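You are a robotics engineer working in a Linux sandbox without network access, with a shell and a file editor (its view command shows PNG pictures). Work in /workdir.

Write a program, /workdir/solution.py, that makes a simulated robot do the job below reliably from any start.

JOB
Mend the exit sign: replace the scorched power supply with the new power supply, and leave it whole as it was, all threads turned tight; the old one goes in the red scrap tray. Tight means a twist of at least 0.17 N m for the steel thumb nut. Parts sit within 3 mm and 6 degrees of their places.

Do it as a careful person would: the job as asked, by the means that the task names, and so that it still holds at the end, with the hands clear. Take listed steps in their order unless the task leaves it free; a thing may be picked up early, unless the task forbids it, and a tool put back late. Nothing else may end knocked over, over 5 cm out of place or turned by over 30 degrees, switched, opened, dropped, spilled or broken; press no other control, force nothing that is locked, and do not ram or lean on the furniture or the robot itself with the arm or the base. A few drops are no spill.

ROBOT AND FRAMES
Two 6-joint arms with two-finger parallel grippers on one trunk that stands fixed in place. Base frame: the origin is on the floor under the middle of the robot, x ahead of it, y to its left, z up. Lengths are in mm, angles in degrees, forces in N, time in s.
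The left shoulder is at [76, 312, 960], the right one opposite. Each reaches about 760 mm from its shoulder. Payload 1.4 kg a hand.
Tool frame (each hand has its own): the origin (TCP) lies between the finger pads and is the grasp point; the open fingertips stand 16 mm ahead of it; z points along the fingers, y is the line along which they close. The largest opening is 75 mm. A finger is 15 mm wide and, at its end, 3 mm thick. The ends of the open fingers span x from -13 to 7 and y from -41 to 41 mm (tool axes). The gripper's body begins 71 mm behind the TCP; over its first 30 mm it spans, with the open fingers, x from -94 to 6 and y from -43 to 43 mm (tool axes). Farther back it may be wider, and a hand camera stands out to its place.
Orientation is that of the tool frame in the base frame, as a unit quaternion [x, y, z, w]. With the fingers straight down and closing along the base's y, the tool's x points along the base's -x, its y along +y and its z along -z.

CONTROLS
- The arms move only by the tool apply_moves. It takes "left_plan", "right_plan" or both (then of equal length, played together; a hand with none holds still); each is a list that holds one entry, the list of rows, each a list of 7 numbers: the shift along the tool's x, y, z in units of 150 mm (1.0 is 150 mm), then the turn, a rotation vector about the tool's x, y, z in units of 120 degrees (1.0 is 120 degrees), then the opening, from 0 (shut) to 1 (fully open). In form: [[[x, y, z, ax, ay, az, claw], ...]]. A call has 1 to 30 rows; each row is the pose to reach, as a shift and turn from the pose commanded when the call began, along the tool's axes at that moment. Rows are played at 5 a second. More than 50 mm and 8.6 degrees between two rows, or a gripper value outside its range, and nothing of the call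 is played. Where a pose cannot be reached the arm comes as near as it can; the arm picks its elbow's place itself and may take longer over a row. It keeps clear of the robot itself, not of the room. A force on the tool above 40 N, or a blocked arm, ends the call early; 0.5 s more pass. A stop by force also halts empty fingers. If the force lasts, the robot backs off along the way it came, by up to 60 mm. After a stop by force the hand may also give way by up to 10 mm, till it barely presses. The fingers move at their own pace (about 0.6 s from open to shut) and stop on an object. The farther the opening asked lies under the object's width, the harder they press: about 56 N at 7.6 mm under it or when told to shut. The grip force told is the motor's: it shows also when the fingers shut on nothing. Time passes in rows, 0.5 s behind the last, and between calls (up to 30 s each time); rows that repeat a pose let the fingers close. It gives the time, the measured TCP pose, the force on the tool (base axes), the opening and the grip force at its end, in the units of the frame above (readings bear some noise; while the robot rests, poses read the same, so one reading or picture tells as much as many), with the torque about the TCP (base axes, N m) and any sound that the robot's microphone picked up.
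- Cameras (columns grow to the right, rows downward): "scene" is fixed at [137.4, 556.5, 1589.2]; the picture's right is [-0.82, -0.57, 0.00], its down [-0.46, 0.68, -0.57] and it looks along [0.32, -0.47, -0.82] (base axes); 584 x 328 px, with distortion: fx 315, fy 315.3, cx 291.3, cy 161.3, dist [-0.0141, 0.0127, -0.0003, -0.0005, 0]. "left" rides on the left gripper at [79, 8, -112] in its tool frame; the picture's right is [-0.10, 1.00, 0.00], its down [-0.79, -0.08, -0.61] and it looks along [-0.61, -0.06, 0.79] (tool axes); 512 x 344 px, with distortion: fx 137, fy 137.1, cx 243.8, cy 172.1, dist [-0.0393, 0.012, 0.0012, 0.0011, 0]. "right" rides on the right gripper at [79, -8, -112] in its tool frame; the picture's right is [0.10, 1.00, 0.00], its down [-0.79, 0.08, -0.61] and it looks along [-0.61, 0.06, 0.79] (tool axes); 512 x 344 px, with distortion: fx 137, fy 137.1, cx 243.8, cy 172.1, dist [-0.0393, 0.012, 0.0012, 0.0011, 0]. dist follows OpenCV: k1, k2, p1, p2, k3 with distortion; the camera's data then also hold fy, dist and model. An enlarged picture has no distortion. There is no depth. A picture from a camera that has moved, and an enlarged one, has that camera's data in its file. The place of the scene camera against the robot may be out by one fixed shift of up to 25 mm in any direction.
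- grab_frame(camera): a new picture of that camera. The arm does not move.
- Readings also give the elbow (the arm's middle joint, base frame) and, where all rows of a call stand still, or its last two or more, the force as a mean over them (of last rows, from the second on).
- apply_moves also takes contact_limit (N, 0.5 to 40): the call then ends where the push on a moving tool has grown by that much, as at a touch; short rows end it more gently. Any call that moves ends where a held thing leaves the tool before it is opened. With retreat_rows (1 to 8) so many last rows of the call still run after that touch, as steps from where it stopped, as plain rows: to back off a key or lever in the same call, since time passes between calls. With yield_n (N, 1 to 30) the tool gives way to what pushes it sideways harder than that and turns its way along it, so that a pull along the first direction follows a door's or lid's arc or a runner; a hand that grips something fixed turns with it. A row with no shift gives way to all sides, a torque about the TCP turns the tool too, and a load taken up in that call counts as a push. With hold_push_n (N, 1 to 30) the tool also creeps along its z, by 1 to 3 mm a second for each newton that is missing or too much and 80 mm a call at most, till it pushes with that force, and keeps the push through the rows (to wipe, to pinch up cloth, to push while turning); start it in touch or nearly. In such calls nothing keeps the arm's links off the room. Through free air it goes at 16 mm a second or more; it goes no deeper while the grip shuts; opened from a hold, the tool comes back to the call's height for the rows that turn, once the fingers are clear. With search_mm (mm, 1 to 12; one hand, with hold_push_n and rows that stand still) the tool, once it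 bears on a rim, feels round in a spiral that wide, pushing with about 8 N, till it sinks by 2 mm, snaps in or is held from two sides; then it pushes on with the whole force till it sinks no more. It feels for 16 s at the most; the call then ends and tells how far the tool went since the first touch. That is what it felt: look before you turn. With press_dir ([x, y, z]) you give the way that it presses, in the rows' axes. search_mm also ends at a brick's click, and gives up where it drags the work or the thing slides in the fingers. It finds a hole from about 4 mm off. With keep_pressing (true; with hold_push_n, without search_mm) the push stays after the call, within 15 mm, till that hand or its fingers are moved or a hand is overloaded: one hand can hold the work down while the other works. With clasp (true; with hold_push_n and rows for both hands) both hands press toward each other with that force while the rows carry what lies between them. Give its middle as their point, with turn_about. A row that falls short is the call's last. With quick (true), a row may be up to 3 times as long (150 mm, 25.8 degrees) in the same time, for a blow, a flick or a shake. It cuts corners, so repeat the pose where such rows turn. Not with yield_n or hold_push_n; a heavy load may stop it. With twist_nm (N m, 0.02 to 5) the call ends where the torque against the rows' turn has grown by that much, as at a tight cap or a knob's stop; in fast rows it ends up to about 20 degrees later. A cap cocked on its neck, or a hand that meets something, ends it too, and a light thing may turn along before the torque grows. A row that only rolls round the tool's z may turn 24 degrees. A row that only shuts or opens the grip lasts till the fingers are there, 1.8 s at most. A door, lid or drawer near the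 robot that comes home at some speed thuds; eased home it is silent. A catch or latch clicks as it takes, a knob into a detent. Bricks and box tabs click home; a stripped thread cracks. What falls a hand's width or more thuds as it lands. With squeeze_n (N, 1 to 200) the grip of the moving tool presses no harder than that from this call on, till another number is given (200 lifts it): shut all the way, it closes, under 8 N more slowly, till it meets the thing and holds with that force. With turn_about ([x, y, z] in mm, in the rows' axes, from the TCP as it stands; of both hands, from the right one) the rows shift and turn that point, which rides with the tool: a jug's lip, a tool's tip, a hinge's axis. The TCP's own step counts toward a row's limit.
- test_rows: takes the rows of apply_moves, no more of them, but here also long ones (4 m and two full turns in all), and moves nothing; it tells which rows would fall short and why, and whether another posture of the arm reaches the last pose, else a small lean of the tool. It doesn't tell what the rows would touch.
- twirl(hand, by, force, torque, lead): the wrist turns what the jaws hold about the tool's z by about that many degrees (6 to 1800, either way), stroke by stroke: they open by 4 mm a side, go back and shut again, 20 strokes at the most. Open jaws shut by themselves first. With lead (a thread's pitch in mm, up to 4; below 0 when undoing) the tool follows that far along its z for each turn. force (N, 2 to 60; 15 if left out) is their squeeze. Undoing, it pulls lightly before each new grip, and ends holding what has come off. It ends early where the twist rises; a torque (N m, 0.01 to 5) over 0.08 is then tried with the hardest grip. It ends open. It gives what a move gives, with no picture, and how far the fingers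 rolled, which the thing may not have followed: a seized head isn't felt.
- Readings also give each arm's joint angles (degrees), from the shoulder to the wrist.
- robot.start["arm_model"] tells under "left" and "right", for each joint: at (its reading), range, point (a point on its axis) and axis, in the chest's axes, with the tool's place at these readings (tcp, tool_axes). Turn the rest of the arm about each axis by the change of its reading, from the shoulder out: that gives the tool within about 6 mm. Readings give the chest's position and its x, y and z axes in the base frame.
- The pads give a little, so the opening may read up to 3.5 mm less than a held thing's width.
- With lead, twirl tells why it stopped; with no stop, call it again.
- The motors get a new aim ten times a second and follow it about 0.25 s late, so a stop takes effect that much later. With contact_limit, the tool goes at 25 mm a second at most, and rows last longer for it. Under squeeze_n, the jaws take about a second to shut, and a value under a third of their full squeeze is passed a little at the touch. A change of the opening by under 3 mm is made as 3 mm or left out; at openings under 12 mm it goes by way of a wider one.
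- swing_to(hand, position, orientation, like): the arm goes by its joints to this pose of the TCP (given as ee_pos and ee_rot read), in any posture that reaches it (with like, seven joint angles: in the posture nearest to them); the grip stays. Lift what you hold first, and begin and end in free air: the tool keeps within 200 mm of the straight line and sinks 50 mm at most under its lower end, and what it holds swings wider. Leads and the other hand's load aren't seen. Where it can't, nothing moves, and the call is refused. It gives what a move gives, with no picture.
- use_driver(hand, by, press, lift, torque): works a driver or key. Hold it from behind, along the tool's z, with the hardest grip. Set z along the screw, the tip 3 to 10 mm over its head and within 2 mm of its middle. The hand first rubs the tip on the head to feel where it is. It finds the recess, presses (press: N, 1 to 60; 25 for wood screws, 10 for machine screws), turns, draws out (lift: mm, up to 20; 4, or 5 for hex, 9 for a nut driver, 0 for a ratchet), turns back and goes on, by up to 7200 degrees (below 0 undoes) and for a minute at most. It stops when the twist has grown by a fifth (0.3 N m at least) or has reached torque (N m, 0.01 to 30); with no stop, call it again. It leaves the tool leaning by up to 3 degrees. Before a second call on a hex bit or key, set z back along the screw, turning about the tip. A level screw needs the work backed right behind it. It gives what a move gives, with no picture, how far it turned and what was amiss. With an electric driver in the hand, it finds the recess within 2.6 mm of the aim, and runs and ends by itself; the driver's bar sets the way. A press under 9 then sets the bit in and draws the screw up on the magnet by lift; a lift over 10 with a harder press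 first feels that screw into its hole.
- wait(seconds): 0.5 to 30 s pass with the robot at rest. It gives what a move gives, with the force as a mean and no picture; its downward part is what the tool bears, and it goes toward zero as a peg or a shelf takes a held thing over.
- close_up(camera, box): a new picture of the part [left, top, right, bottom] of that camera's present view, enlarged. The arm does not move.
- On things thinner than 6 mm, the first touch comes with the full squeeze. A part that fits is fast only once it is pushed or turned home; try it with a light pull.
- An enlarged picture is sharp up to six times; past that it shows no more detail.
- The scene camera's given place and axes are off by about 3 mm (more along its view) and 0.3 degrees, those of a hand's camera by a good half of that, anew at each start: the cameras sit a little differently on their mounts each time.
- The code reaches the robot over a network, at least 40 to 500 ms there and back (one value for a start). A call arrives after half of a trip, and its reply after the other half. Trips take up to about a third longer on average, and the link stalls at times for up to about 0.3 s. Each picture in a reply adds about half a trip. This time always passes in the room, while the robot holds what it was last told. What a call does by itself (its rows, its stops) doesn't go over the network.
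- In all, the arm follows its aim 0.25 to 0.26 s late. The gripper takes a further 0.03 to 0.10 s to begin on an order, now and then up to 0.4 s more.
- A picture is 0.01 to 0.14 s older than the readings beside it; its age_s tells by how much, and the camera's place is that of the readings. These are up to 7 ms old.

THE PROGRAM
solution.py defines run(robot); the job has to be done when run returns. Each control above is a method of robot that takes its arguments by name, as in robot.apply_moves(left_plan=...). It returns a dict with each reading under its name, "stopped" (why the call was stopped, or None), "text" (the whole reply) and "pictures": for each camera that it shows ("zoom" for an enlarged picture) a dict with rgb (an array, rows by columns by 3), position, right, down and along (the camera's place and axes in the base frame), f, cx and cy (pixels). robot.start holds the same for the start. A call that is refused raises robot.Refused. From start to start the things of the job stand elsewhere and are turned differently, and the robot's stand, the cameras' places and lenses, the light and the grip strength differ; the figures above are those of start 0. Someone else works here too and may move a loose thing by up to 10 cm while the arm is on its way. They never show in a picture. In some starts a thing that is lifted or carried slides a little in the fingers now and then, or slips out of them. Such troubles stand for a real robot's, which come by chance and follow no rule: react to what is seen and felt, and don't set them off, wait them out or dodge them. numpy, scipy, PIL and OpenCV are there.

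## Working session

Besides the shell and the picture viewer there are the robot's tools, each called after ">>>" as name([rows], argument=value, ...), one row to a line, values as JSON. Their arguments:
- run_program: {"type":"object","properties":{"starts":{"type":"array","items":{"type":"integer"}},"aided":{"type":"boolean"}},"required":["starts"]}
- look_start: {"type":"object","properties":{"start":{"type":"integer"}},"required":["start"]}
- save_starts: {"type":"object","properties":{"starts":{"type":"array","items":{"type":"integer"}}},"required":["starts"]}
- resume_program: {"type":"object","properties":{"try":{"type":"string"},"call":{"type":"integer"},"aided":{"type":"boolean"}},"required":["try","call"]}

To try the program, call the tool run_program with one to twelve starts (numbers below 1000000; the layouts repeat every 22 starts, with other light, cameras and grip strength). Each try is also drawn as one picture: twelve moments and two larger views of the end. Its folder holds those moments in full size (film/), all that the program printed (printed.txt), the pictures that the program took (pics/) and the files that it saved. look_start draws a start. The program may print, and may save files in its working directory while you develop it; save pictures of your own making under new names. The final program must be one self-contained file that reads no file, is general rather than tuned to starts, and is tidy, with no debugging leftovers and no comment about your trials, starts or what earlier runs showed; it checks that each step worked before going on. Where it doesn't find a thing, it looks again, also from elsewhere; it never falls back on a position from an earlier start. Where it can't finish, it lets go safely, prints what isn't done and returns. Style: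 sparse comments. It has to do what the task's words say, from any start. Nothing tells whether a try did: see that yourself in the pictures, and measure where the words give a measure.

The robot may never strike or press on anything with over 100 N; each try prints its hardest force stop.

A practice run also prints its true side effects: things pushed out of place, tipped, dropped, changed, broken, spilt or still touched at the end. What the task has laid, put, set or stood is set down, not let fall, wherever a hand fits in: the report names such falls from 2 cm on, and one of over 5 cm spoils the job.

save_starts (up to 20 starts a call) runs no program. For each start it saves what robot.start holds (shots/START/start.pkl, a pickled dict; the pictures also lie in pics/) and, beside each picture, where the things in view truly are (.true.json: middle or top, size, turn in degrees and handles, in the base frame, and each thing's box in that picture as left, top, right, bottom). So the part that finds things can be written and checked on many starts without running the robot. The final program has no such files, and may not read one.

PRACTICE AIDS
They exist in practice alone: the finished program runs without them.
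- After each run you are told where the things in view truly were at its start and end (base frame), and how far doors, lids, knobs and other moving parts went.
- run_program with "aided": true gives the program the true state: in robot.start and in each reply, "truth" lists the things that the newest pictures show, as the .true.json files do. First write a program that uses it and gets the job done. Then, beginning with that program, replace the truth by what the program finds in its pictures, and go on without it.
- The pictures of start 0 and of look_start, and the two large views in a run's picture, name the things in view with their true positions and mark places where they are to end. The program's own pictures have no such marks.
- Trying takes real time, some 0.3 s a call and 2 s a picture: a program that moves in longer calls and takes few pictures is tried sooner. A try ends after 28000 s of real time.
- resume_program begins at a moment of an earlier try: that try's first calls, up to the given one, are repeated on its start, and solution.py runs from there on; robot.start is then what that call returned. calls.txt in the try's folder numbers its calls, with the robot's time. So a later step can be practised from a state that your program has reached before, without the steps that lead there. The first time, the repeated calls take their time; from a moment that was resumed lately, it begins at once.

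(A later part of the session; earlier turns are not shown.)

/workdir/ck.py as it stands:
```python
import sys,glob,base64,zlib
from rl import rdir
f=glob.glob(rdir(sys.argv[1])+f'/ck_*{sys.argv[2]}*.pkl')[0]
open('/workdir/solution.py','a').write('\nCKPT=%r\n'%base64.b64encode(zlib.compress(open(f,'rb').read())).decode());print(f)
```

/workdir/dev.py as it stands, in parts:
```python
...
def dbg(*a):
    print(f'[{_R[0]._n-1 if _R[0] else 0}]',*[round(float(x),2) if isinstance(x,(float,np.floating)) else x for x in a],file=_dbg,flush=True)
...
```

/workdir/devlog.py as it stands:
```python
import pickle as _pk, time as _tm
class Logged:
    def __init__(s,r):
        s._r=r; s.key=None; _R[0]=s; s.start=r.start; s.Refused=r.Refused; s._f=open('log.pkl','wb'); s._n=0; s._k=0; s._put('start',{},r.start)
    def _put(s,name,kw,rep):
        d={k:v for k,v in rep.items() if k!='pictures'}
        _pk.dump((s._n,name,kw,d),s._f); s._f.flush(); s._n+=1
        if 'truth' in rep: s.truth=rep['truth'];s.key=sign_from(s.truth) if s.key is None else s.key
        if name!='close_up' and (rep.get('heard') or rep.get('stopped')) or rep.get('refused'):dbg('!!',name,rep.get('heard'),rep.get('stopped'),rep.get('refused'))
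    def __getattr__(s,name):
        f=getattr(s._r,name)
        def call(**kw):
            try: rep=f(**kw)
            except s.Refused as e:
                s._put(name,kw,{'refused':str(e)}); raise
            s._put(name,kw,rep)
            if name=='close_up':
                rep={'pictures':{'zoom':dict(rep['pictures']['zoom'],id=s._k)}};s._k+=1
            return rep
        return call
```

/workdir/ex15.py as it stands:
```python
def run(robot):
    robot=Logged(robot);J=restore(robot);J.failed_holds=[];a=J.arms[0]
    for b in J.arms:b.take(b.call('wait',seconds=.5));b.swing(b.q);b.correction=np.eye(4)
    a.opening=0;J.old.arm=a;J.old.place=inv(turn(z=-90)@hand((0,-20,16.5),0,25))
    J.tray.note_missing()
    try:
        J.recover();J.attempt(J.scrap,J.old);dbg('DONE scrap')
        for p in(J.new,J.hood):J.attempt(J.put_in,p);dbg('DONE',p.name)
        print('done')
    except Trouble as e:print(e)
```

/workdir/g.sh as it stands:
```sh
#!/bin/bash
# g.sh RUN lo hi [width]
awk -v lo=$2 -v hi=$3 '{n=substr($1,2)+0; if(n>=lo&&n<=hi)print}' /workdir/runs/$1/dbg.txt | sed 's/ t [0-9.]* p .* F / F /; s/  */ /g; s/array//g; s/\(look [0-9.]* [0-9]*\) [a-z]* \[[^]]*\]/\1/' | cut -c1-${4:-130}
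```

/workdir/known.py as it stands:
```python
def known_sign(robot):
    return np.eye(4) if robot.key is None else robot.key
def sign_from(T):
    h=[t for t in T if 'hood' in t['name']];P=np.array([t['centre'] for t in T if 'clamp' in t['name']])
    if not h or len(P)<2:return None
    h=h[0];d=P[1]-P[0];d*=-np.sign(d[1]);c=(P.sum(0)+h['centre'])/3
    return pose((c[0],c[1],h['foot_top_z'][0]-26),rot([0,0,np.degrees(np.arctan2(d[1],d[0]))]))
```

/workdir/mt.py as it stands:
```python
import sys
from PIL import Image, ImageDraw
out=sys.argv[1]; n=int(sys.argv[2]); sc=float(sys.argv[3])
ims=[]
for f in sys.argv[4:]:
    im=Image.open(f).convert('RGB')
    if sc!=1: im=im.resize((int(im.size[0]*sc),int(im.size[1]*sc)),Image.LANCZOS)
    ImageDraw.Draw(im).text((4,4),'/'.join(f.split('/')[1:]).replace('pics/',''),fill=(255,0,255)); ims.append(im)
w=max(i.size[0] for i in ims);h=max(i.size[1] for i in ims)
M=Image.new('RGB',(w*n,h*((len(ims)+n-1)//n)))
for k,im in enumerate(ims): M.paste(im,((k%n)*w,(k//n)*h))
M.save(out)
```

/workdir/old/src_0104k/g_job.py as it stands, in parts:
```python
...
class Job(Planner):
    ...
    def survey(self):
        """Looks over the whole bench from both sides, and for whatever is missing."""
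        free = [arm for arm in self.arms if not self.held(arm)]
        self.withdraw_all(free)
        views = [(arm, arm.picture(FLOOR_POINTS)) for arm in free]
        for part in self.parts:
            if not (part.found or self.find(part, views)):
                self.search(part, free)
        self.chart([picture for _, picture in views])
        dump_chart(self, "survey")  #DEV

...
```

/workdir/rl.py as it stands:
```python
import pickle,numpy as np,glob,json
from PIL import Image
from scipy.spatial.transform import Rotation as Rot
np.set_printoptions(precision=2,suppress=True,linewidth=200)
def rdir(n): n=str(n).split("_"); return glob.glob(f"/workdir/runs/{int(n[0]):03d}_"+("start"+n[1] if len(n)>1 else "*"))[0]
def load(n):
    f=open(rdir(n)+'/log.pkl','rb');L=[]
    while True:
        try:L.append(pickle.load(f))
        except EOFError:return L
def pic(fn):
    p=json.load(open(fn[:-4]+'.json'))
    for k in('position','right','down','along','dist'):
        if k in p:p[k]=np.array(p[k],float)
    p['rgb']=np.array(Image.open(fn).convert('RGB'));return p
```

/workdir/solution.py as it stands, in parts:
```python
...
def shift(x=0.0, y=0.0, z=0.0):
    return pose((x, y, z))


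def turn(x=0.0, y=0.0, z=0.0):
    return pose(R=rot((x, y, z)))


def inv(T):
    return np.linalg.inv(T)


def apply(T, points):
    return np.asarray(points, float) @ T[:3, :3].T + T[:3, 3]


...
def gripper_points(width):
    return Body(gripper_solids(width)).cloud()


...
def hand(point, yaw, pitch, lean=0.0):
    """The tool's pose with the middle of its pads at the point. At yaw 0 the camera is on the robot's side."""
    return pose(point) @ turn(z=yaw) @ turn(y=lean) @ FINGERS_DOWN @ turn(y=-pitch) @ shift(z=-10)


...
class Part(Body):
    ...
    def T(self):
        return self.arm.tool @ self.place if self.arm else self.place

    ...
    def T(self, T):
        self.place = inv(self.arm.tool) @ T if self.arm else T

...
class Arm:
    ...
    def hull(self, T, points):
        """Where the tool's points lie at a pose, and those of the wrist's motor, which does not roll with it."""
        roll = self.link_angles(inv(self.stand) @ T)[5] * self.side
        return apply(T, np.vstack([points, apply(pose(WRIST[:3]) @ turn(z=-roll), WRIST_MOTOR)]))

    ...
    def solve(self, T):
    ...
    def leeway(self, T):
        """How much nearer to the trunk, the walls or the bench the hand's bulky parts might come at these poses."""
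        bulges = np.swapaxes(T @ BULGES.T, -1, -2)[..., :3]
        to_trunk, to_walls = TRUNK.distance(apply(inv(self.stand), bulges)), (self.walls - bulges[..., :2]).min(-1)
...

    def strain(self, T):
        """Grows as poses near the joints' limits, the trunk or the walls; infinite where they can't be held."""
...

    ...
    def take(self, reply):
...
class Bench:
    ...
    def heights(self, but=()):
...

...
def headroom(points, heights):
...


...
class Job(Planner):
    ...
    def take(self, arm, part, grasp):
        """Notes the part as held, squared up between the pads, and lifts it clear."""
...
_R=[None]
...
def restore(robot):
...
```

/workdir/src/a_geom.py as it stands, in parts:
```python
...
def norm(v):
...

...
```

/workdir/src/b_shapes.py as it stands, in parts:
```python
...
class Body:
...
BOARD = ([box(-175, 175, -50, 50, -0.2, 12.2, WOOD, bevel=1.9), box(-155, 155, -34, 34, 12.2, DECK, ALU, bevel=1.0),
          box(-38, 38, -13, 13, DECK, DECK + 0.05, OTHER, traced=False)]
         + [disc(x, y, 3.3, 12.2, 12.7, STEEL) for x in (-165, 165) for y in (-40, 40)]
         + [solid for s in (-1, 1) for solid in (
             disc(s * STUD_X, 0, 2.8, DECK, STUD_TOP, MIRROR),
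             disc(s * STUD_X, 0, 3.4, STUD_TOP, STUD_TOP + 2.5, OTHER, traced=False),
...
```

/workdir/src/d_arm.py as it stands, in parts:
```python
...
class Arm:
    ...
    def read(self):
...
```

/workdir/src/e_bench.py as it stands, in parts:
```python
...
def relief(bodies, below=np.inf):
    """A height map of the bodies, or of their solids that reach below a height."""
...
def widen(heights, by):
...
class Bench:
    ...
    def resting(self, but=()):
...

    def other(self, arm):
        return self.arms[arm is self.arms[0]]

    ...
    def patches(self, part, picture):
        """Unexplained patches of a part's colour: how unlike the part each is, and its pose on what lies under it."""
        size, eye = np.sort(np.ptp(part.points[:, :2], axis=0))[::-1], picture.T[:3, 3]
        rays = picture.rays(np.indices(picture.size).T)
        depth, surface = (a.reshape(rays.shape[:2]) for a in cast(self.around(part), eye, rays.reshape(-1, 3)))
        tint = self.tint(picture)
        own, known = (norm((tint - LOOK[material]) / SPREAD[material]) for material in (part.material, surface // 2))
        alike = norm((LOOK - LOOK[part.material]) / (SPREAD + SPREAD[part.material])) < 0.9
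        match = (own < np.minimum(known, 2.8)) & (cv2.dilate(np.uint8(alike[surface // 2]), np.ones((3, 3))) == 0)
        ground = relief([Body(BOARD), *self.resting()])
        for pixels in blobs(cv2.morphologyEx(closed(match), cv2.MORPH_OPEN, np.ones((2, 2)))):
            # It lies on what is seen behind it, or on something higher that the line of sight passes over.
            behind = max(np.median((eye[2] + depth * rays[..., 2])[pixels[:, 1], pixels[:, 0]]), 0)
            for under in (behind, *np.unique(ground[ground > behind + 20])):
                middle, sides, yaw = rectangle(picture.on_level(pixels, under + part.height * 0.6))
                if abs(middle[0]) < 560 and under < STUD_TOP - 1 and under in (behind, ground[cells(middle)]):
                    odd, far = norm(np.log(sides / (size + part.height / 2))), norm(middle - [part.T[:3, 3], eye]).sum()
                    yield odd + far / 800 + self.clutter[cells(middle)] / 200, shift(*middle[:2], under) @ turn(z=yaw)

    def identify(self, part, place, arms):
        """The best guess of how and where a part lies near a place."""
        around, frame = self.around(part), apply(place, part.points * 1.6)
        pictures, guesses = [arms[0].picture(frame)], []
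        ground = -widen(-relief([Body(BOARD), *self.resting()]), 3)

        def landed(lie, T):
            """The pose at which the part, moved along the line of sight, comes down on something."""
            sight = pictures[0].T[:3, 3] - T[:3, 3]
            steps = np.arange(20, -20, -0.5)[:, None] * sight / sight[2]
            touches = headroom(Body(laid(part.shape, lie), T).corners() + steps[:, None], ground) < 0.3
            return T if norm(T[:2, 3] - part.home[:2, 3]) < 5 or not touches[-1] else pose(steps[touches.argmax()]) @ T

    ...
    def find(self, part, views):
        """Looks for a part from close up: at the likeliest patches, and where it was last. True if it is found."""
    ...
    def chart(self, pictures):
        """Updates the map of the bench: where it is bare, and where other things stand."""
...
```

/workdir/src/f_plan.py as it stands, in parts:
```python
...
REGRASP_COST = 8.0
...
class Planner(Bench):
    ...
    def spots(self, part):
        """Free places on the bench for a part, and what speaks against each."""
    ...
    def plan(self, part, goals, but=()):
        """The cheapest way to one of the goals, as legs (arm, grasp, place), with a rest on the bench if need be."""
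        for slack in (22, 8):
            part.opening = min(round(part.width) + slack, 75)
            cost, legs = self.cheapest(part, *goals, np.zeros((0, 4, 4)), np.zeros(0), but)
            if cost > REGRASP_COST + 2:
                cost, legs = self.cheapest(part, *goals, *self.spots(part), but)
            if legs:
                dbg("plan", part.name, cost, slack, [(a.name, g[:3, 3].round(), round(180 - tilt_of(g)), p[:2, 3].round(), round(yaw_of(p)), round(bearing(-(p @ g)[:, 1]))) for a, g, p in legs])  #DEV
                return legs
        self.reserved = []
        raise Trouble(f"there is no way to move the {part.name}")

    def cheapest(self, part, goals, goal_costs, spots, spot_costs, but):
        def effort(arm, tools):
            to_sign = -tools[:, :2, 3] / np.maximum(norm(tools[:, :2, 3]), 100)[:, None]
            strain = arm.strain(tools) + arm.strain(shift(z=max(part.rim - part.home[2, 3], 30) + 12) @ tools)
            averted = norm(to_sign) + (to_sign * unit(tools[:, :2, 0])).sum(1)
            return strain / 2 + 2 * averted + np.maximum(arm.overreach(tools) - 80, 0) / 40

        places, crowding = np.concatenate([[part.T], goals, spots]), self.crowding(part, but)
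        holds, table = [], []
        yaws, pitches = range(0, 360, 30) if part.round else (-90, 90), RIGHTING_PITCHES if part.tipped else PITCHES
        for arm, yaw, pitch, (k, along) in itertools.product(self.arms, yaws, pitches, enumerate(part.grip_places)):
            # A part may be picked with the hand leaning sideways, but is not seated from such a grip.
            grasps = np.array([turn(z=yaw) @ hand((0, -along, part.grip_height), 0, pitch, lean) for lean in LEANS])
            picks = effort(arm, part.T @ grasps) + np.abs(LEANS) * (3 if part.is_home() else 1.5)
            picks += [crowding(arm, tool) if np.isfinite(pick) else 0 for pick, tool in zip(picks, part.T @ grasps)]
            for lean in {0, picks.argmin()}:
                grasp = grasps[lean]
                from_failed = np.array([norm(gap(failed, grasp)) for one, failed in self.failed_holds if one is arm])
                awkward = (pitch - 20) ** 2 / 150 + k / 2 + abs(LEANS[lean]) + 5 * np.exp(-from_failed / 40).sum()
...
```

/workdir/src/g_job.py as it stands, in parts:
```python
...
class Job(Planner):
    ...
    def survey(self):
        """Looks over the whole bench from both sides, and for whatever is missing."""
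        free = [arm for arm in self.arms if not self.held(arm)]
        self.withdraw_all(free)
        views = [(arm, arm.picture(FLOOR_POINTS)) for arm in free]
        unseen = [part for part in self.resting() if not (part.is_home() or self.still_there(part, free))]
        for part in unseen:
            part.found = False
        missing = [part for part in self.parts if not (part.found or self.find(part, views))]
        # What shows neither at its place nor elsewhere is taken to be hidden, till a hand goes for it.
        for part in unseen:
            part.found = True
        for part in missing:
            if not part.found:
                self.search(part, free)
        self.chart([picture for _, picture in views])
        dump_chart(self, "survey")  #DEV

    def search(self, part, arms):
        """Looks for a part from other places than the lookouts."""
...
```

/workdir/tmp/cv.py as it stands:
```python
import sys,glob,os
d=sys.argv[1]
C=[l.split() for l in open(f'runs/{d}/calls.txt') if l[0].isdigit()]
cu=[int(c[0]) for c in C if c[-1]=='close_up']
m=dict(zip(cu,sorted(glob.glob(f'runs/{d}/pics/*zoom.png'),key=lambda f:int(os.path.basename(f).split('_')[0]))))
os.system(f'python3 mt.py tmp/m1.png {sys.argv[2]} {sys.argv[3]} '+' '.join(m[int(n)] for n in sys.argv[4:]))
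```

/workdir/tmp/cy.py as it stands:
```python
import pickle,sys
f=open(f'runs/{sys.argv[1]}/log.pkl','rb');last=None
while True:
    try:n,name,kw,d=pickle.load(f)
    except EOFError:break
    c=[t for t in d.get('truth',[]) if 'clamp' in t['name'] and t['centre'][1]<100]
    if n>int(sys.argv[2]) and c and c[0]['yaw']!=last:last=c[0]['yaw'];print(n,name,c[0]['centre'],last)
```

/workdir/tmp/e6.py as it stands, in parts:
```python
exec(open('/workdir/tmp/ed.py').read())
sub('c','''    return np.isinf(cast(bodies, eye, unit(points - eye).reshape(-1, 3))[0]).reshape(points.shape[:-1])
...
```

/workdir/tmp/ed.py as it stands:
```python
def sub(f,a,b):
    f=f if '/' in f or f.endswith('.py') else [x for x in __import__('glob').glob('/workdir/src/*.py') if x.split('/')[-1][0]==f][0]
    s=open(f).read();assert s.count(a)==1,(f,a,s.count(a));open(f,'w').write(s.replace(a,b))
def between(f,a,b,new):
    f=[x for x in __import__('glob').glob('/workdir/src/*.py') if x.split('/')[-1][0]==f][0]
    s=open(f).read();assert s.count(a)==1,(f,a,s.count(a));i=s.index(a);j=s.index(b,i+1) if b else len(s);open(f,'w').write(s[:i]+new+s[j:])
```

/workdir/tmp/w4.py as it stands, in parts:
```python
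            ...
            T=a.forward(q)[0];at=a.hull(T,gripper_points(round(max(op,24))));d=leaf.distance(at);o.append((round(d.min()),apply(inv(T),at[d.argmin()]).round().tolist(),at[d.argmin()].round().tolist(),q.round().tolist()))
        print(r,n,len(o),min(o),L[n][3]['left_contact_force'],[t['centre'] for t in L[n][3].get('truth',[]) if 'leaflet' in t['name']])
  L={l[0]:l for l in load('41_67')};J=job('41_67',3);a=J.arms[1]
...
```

```bash
cd /workdir && ./g.sh 075_start853434 0 999 140 | grep -vE "look|route|arrived|label|rivals|fingers|push|tap|reach" | head -50
```

```text
[178] fit2 hood 0.03 13 [ 0.01 0.9 0.01 0. 0.01 -0.75]
[179] fit3 left end clamp 0.0 0 [0. 0. 0. 0. 0. 0.]
[180] fit4 right end clamp 0.03 4 [ 1.58 0.5 -0.01 -0. 0.01 0.1 ]
[181] fit5 left thumb nut 0.0 0 [0. 0. 0. 0. 0. 0.]
[182] fit6 right thumb nut 1.0 68 [ 0.18 0.1 -0.02 -0.02 -0.03 0. ]
[183] fit7 new supply 0.99 23 [ 1.18 -0.22 -0.02 -0. 0.02 0.18]
[184] find hood [(0.97, (0, 0, 0), 14, ([444., -75., 1., -0., -0., -94.]))] [([443.2, -75.5, 18.0], -94, 0)]
[186] find left end clamp [(0.94, (0, 0, 0), 20, ([ 118., -126., 0., -0., -0., 37.]))] [([-293.6, 29.6, 21.0], 14, 0)]
[188] find right end clamp [(0.26, (0, 0, 0), 174, ([ 7., 12., 26., -0., -0., -96.]))] [([122.5, -122.2, 21.0], 37, 0)]
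[189] find right end clamp [(0.26, (0, 90, 90), 320, ([547., 76., 7., 9., -18., 57.]))] [([122.5, -122.2, 21.0], 37, 0)]
[190] find right end clamp [(0.97, (0, 0, 0), 338, ([ 138., -134., 21., 0., -0., 37.]))] [([122.5, -122.2, 21.0], 37, 0)]
[192] fit340 on stud 0.12 5 [-0.01 -0.02 6.25 0. -0.02 -0. ]
[193] find left thumb nut [(0.64, (0, 90, 0), 436, ([ 444., -135., 37., 1., -1., 175.]))] [([-228.7, 15.9, 8.0], -99, 0)]
[194] find left thumb nut [(0.55, (0, 90, 0), 539, ([-519., -84., 0., 0., -0., 115.]))] [([-228.7, 15.9, 8.0], -99, 0)]
[195] find left thumb nut [(0.0, (0, 0, 0), 640, ([-223., 21., 0., -0., 0., -120.]))] [([-228.7, 15.9, 8.0], -99, 0)]
[196] find left thumb nut [(0.72, (0, 180, 0), 742, ([-535., -158., 4., -5., -30., 176.]))] [([-228.7, 15.9, 8.0], -99, 0)]
[197] find left thumb nut [(0.57, (0, 90, 0), 844, ([-518., -147., -0., 0., 0., -146.]))] [([-228.7, 15.9, 8.0], -99, 0)]
[198] find left thumb nut [(0.59, (0, 90, 0), 946, ([-479., 165., -0., 0., 0., -113.]))] [([-228.7, 15.9, 8.0], -99, 0)]
[199] find left thumb nut [(0.34, (0, 90, 0), 1048, ([ 376., -126., 0., -0., -0., -125.]))] [([-228.7, 15.9, 8.0], -99, 0)]
[200] find left thumb nut [(0.39, (0, 90, 0), 1151, ([ 381., -125., 0., -0., -0., -118.]))] [([-228.7, 15.9, 8.0], -99, 0)]
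[201] find scrap tray [(0.92, (0, 0, 0), 1158, ([366., -61., 21., -0., -0., 86.]))] [([359.9, -47.5, 15.0], -4, 0)]
[202] plan scorched supply 15.86 22 [('left', ([-24., -0., 26.]), 25, ([ 228., -126.]), 105, 15), ('right', ([-3., -0., 26.]), 20, ([366., -
[205] fit1171 scorched supply 0.8 28 [ 0.2 -0.6 -0.25 -0.51 -0.15 -0.09]
[206] down [ 3.29 3.15 23.12 2.16 -0.21 -0.31] F [-1.1, -0.2, 8.4] T [0.27, -0.2, 0.07] w 23.1 32.3 
[207] TROUBLE the place for the scorched supply is not free
[212] fit1176 hood 0.95 208 [-0.05 -0.15 -0.06 -0.11 -0.04 0.02]
[213] fit1177 left end clamp 0.0 0 [0. 0. 0. 0. 0. 0.]
[214] fit1178 right end clamp 0.67 6 [-0.01 1.24 0.01 -0. -0. 0.22]
[215] fit1179 left thumb nut 0.0 0 [0. 0. 0. 0. 0. 0.]
[216] fit1180 right thumb nut 0.0 0 [0. 0. 0. 0. 0. 0.]
[217] fit1181 scrap tray 0.44 42 [ 3.89 3.39 -0. -0.04 -0.02 0.17]
[218] fit1182 new supply 0.0 0 [0. 0. 0. 0. 0. 0.]
[219] find left end clamp [(0.54, (0, 73, 0), 1323, ([ 79., -200., 5., -26., -8., -145.]))] [([122.5, -122.2, 21.0], 37, 0)]
[220] find left end clamp [(0.75, (0, 73, 0), 1471, ([ 114., 55., 24., 16., -15., -134.]))] [([122.5, -122.2, 21.0], 37, 0)]
[221] find left end clamp [(0.0, (0, -90, 90), 1621, ([ 122., -123., 0., 2., -0., 128.]))] [([122.5, -122.2, 21.0], 37, 0)]
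[222] find left end clamp [(0.0, (0, 0, 0), 1768, ([-421., -74., 1., 4., -2., 123.]))] [([122.5, -122.2, 21.0], 37, 0)]
[223] find left end clamp [(0.0, (0, 0, 0), 1915, ([-208., 91., 0., 0., -0., 39.]))] [([122.5, -122.2, 21.0], 37, 0)]
[224] find left end clamp [(0.27, (0, 90, 90), 2063, ([547., 68., 8., 12., -19., 57.]))] [([122.5, -122.2, 21.0], 37, 0)]
[225] find right end clamp [(0.51, (0, 73, 0), 2211, ([ 76., -195., 6., -26., -7., -145.]))] [([122.5, -122.2, 21.0], 37, 0)]
[226] find right end clamp [(0.41, (0, -90, 0), 2360, ([ 67., 100., -0., -0., 0., -53.]))] [([122.5, -122.2, 21.0], 37, 0)]
[227] find right end clamp [(0.0, (0, 180, 0), 2509, ([ 142., -129., 21., 0., 0., 37.]))] [([122.5, -122.2, 21.0], 37, 0)]
[228] find right end clamp [(0.0, (0, 0, 0), 2655, ([-421., -74., 0., 0., -0., 125.]))] [([122.5, -122.2, 21.0], 37, 0)]
[229] find right end clamp [(0.0, (0, 0, 0), 2807, ([-210., 80., 0., 0., 0., 130.]))] [([122.5, -122.2, 21.0], 37, 0)]
[230] find right end clamp [(0.24, (0, 90, 90), 2951, ([547., 50., 7., 8., -17., 56.]))] [([122.5, -122.2, 21.0], 37, 0)]
[231] fit2959 on stud 0.0 0 [0. 0. 6. 0. 0. 0.]
[232] find left thumb nut [(0.66, (0, 90, 0), 3055, ([ 443., -135., 37., 1., -0., 175.]))] [([-228.7, 15.9, 8.0], -99, 0)]
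[233] find left thumb nut [(0.55, (0, 90, 0), 3157, ([438., -64., 37., 0., -0., 176.]))] [([-228.7, 15.9, 8.0], -99, 0)]
[234] find left thumb nut [(0.0, (0, 0, 0), 3259, ([-227., 16., 0., -0., -0., -120.]))] [([-228.7, 15.9, 8.0], -99, 0)]
[235] find left thumb nut [(0.61, (0, 90, 0), 3362, ([-524., -150., 3., -4., 25., 11.]))] [([-228.7, 15.9, 8.0], -99, 0)]
[236] find left thumb nut [(0.58, (0, 42, 0), 3466, ([ 72., -179., 0., 0., 0., -140.]))] [([-228.7, 15.9, 8.0], -99, 0)]
```

```bash
cd /workdir && cp old/src_0104k/e_bench.py src/e_bench.py && python3 - <<'EOF'
exec(open('tmp/ed.py').read())
between('g','        unseen = [part for part in self.resting()','        self.chart(','''        for part in self.parts:
            if not (part.found or self.find(part, views)):
                self.search(part, free)
''')
sub('e','''    def other(self, arm):
''','''    def ground(self, part):
        """A height map of what a part may have come to lie on. The tray stays on the bench."""
        return relief([] if part is self.tray else [Body(BOARD), *self.resting()])

    def other(self, arm):
''')
sub('e','''        ground = relief([Body(BOARD), *self.resting()])
''','''        ground = self.ground(part)
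''')
sub('e','''-widen(-relief([Body(BOARD), *self.resting()]), 3)''','''-widen(-self.ground(part), 3)''')
sub('f','''        for slack in (22, 8):
            part.opening = min(round(part.width) + slack, 75)
            cost, legs = self.cheapest(part, *goals, np.zeros((0, 4, 4)), np.zeros(0), but)
            if cost > REGRASP_COST + 2:
                cost, legs = self.cheapest(part, *goals, *self.spots(part), but)
''','''        # Where room is short, the fingers open less and at last grip nearer to the part's end.
        for slack, stretch in ((22, 1), (8, 1), (8, 1.3), (8, 1.6)):
            part.opening, alongs = min(round(part.width) + slack, 75), stretch * np.array(part.grip_places)
            cost, legs = self.cheapest(part, alongs, *goals, np.zeros((0, 4, 4)), np.zeros(0), but)
            if cost > REGRASP_COST + 2:
                cost, legs = self.cheapest(part, alongs, *goals, *self.spots(part), but)
''')
sub('f','def cheapest(self, part, goals,','def cheapest(self, part, alongs, goals,')
sub('f','enumerate(part.grip_places)','enumerate(alongs)')
EOF
./mk.sh ex15.py; python3 ck.py 74_853434 s6;  ./g.sh 074_start853434 113 124 140 | grep -E "plan|down|clamp"; python3 tmp/cy.py 074_start853434 120
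```

```text
/workdir/runs/074_start853434/ck_169_s6_.pkl
[113] plan right end clamp 2.95 22 [('right', ([-4., -0., 39.]), 25, ([ 96., -126.]), 105, 15)]
[115] fit66 right end clamp 0.94 84 [-0.07 0.01 -0.09 0.03 -0.01 0.06]
[117] fit68 right end clamp 0.92 91 [ 0.08 0.03 -0.08 -0.16 0.37 0.02]
[117] reach right end clamp [0.11 1.16 0.33]
[121] fit70 right end clamp 0.94 100 [ 0.04 0.31 0.17 0.27 0.05 -0.08]
[122] down [-0.76 0.51 -0.07 0.26 0.23 0.22] F [-0.1, -0.2, 2.8] T [-0.08, 0.0, 0.01] w 41.3 35.6 
[124] fit72 right end clamp 0.84 108 [ 0.42 0.5 0.2 0.01 -0.03 -0.06]
[124] DONE take off the right end clamp cpu 33.35 time 469.1
[124] plan left end clamp 2.97 22 [('left', ([-3., -0., 39.]), 20, ([-300., 30.]), 15, -75)]
121 close_up [373.0, 22.0, 794.0] 21.0
122 apply_moves [375.0, 26.0, 760.0] 22.0
178 apply_moves [376.0, -3.0, 760.0] -46.0
231 apply_moves [428.0, -74.0, 760.0] -2.0
240 apply_moves [438.0, -58.0, 760.0] -4.0
```

>>> resume_program(try="074_start853434", call=178, aided=true)

```text
start 853434: the program ran to its end; ended at 671 s after 54 calls; force stops 0; side effects: exit burnt is still touched; picture: runs/076_start853434/film.png
truly, at the start (base frame, mm): green sign hood middle [483.0, 133.0, 783.0], turned -83.0 degrees; black end clamp middle [468.0, 260.0, 786.0], turned -83.0 degrees; black end clamp middle [498.0, 6.0, 786.0], turned 97.0 degrees; new power supply middle [383.0, 400.0, 751.0], turned -77.0 degrees; steel thumb nut middle [467.0, 266.0, 814.0], turned -83.0 degrees; steel thumb nut middle [499.0, 0.0, 814.0], turned -83.0 degrees; scrap tray top [473.0, -147.0, 743.0], turned -111.0 degrees; blue plug lead middle [313.0, 548.0, 742.0]; red scrap tray middle [473.0, -147.0, 754.0], turned -111.0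 degrees; blue barrel plug middle [403.0, 526.0, 746.0], turned -83.0 degrees; red plug lead middle [299.0, 663.0, 742.0]; blue barrel plug middle [395.0, 591.0, 746.0], turned -83.0 degrees; red barrel plug middle [389.0, 640.0, 746.0], turned -83.0 degrees; red barrel plug middle [381.0, 706.0, 746.0], turned -83.0 degrees; exit sign leaflet middle [616.0, 147.0, 888.0], turned -81.0 degrees
truly, at the end (base frame, mm): green sign hood middle [461.0, -317.0, 757.0], turned -177.0 degrees; black end clamp middle [478.0, 428.0, 760.0], turned -69.0 degrees; black end clamp middle [375.0, -6.0, 760.0], turned -53.0 degrees; new power supply middle [383.0, 400.0, 751.0], turned -77.0 degrees; steel thumb nut middle [472.0, 362.0, 747.0], turned 178.0 degrees; steel thumb nut middle [408.0, -22.0, 747.0], turned -72.0 degrees; scorched power supply middle [510.0, -87.0, 777.0], turned -8.0 degrees; scrap tray top [479.0, -230.0, 743.0], turned -87.0 degrees; red scrap tray middle [479.0, -230.0, 754.0], turned -87.0 degrees; exit sign leaflet middle [616.0, 147.0, 888.0], turned -81.0 degrees
the left hand's way is blocked
```

```bash
cd /workdir && ./g.sh 076_start853434 0 999 140 | grep -vE "look|route|arrived|label|rivals|fingers|push|tap|reach|supply [01]" | head -40
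```

```text
[178] find scrap tray [(0.97, (0, 0, 0), 1, ([361., -47., 0., 0., -0., 86.]))] [([360.0, -46.6, 15.0], -4, 0)]
[183] down [ 3.75 5.38 25.03 2.36 -0.34 -0.55] F [-1.6, -1.0, 8.1] T [0.22, -0.22, 0.03] w 23.1 32.5 
[184] TROUBLE the place for the scorched supply is not free
[188] plan scorched supply 23.08 22 [('left', ([-23., 0., 25.]), 25, ([216., -6.]), 75, -15), ('right', ([-23., -0., 26.]), 20, ([361., -47.
[192] down [ 9.92 10.67 22.83 2.79 -2.02 0.49] F [-0.7, -0.1, 6.7] T [0.06, -0.22, 0.0] w 23.1 30.9 
[193] TROUBLE the place for the scorched supply is not free
[197] plan scorched supply 23.03 22 [('left', ([-23., 0., 25.]), 26, ([ 252., -102.]), 90, 0), ('right', ([-23., -0., 26.]), 20, ([361., -47
[198] TROUBLE the left hand's way is blocked
[202] plan scorched supply 24.52 22 [('left', ([-23., 0., 25.]), 26, ([ 12., -162.]), 0, -90), ('right', ([23., -0., 26.]), 20, ([361., -47.
[203] TROUBLE the left hand's way is blocked
[207] plan scorched supply 27.4 22 [('left', ([-23., 0., 25.]), 26, ([ -84., -162.]), 0, -90), ('right', ([23., -0., 26.]), 20, ([361., -47.
[208] TROUBLE the left hand's way is blocked
[212] plan scorched supply 30.31 22 [('left', ([-23., 0., 25.]), 26, ([ 144., -174.]), 15, -75), ('right', ([23., -0., 26.]), 20, ([361., -4
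[213] TROUBLE the left hand's way is blocked
[217] plan scorched supply 30.41 22 [('left', ([-23., 0., 25.]), 26, ([ 288., -162.]), 15, -75), ('right', ([ 3., -0., 26.]), 20, ([342., -3
[218] TROUBLE the left hand's way is blocked
[222] plan scorched supply 34.43 22 [('left', ([-23., 0., 25.]), 26, ([ -24., -198.]), 0, -90), ('right', ([23., -0., 26.]), 20, ([361., -47
[223] TROUBLE the left hand's way is blocked
```

```bash
cd /workdir && python3 - <<'EOF'
from rl import *
for n,name,kw,d in load('74_853434'):
    c=[(t['centre'],t['yaw'],t['tilt'],t['foot_top_z']) for t in d.get('truth',[]) if 'scorched power' in t['name'] and 'tilt' in t]
    if 174<=n<=179:print(n,name,c,d.get('left_width'),d.get('left_grasp_force'),d.get('left_contact_force'))
import glob,re
for f in sorted(glob.glob('/workdir/runs/0[5-7]*/dbg.txt')):
    t=open(f).read()
    m=re.search(r"plan scorched supply \S+ \d+ \[\('(\w+)', array\(\[ *(\S+),.*?\), (\d+),.*?pop.*?fit\d+ scorched supply (\S+) \d+ \[([^]]*)\]",t,re.S)
    if m:print(f.split('/')[3][-6:].replace('start',''),m[2],m[4],round(float(np.linalg.norm(np.array(m[5].split(),float)[3:]))),end=' | ')
EOF
python3 tmp/cv.py 074_start853434 3 0.6 174 179 180
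```

```text
174 close_up [([483.0, 133.0, 772.0], -83.0, 0, [760.0, 784.0])] None None None
175 apply_moves [([483.0, 133.0, 772.0], -83.0, 0, [760.0, 785.0])] 23.3 34.9 [-0.1, 0.6, 0.5]
176 apply_moves [([483.0, 133.0, 773.0], -83.0, 0, [760.0, 785.0])] 23.3 35.1 [0.0, -0.3, -11.2]
177 apply_moves [([482.0, 139.0, 792.0], -83.0, 28, [764.0, 821.0])] 23.7 35.2 [-1.5, 0.8, -0.5]
178 apply_moves [([456.0, -134.0, 773.0], -51.0, 28, [745.0, 802.0])] 23.7 34.5 [-1.1, 0.4, -0.9]
179 close_up [([456.0, -134.0, 773.0], -51.0, 28, [745.0, 802.0])] None None None
art124 -3. 0.95 0 | art125 -3. 0.73 7 | art126 26. 0.64 1 | art128 -3. 0.95 1 | art129 -3. 0.92 1 | art130 25. 0.85 0 | art131 3. 0.85 0 | art132 -3. 0.89 0 | art136 3. 0.82 1 | art141 3. 0.78 0 | art150 -3. 0.92 1 | art163 3. 0.76 0 | art135 26. 0.85 0 | art137 3. 0.84 1 | art138 25. 0.67 0 | art139 -3. 0.97 0 | art140 14. 0.71 0 | art142 -24. 0.91 0 | art143 3. 0.99 0 | art144 24. 0.61 4 | art145 3. 0.83 0 | art146 -3. 0.94 0 | art147 -3. 0.79 1 | art148 26. 0.73 1 | art149 3. 0.76 1 | art151 2. 0.89 0 | art152 24. 0.77 0 | art153 3. 0.77 0 | art154 -3. 0.92 0 | art155 25. 0.77 1 | art156 -24. 0.94 0 | art158 3. 0.8 2 | art159 3. 0.84 0 | art162 13. 0.73 12 | art156 -24. 0.97 0 | 853434 -24. 0.93 0 | art138 25. 0.73 0 | art155 25. 0.73 1 | 156382 25. 0.7 0 | 853434 -24. 0.36 10 | 
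```

View /workdir/tmp/m1.png

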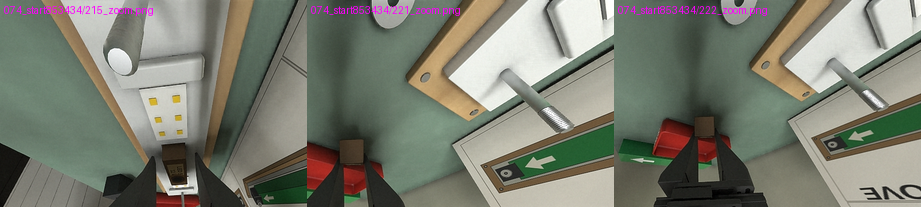

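```bash
cd /workdir; mkdir -p tmp/w && cd tmp/w && cat > ../rb.py <<'EOF'
import sys;sys.path.insert(0,'/workdir')
from rl import load
exec(open('/workdir/solution.py').read())
class R:_n=0
r=R();_R[0]=r;J=restore(r);a=J.arms[0]
L={n:d for n,name,kw,d in load('76_853434')}
a.take(L[193]);a.opening=0;a.correction=np.eye(4);J.old.arm=a;J.old.place=inv(turn(z=-90)@hand((0,-20,16.5),0,25))
pts=gripper_points(23);T=a.tool
print(T[:3,3],a.leeway(T),a.walls,a.q,a.limits.T)
for rise in range(0,100,16):
    S=shift(z=rise)@T;h=a.hull(S,np.vstack([pts,apply(J.old.place,J.old.points)]))
    try:a.solve(S);ok=1
    except Trouble:ok=0
    print(rise,ok,a.strain(S),headroom(h,J.clutter).round(),headroom(h,np.minimum(widen(J.heights(),12),85)).round())
EOF
timeout 100 python3 ../rb.py
```

```text
[219.01 -18.93  63.76] 153.5849872658442 [534. 216.] [ 43.71  68.49  39.6   49.11 106.08  34.37] [[-146.    -86.     27.72  -86.      4.   -116.  ]
 [ 171.    116.    173.     86.    176.    116.  ]]
0 1 0.36540504378342104 37.0 8.0
16 1 2.3002077580528217 53.0 24.0
32 1 7.617251464184901 69.0 40.0
48 0 inf 85.0 56.0
64 0 inf 101.0 72.0
80 0 inf 117.0 88.0
96 0 inf 133.0 104.0
```

```bash
cd /workdir && wc -l src/*.py && cat fin.sh mk.sh
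```

```text
   85 src/a_geom.py
  278 src/b_shapes.py
  202 src/c_vision.py
  282 src/d_arm.py
  318 src/e_bench.py
  210 src/f_plan.py
  474 src/g_job.py
 1849 total
#!/bin/bash
cd /workdir; cat src/*.py | grep -v '#DEV' > solution.py; python3 -m py_compile solution.py
#!/bin/bash
cd /workdir; cat src/*.py dev.py devlog.py known.py "$@" > solution.py; python3 -m py_compile solution.py
```

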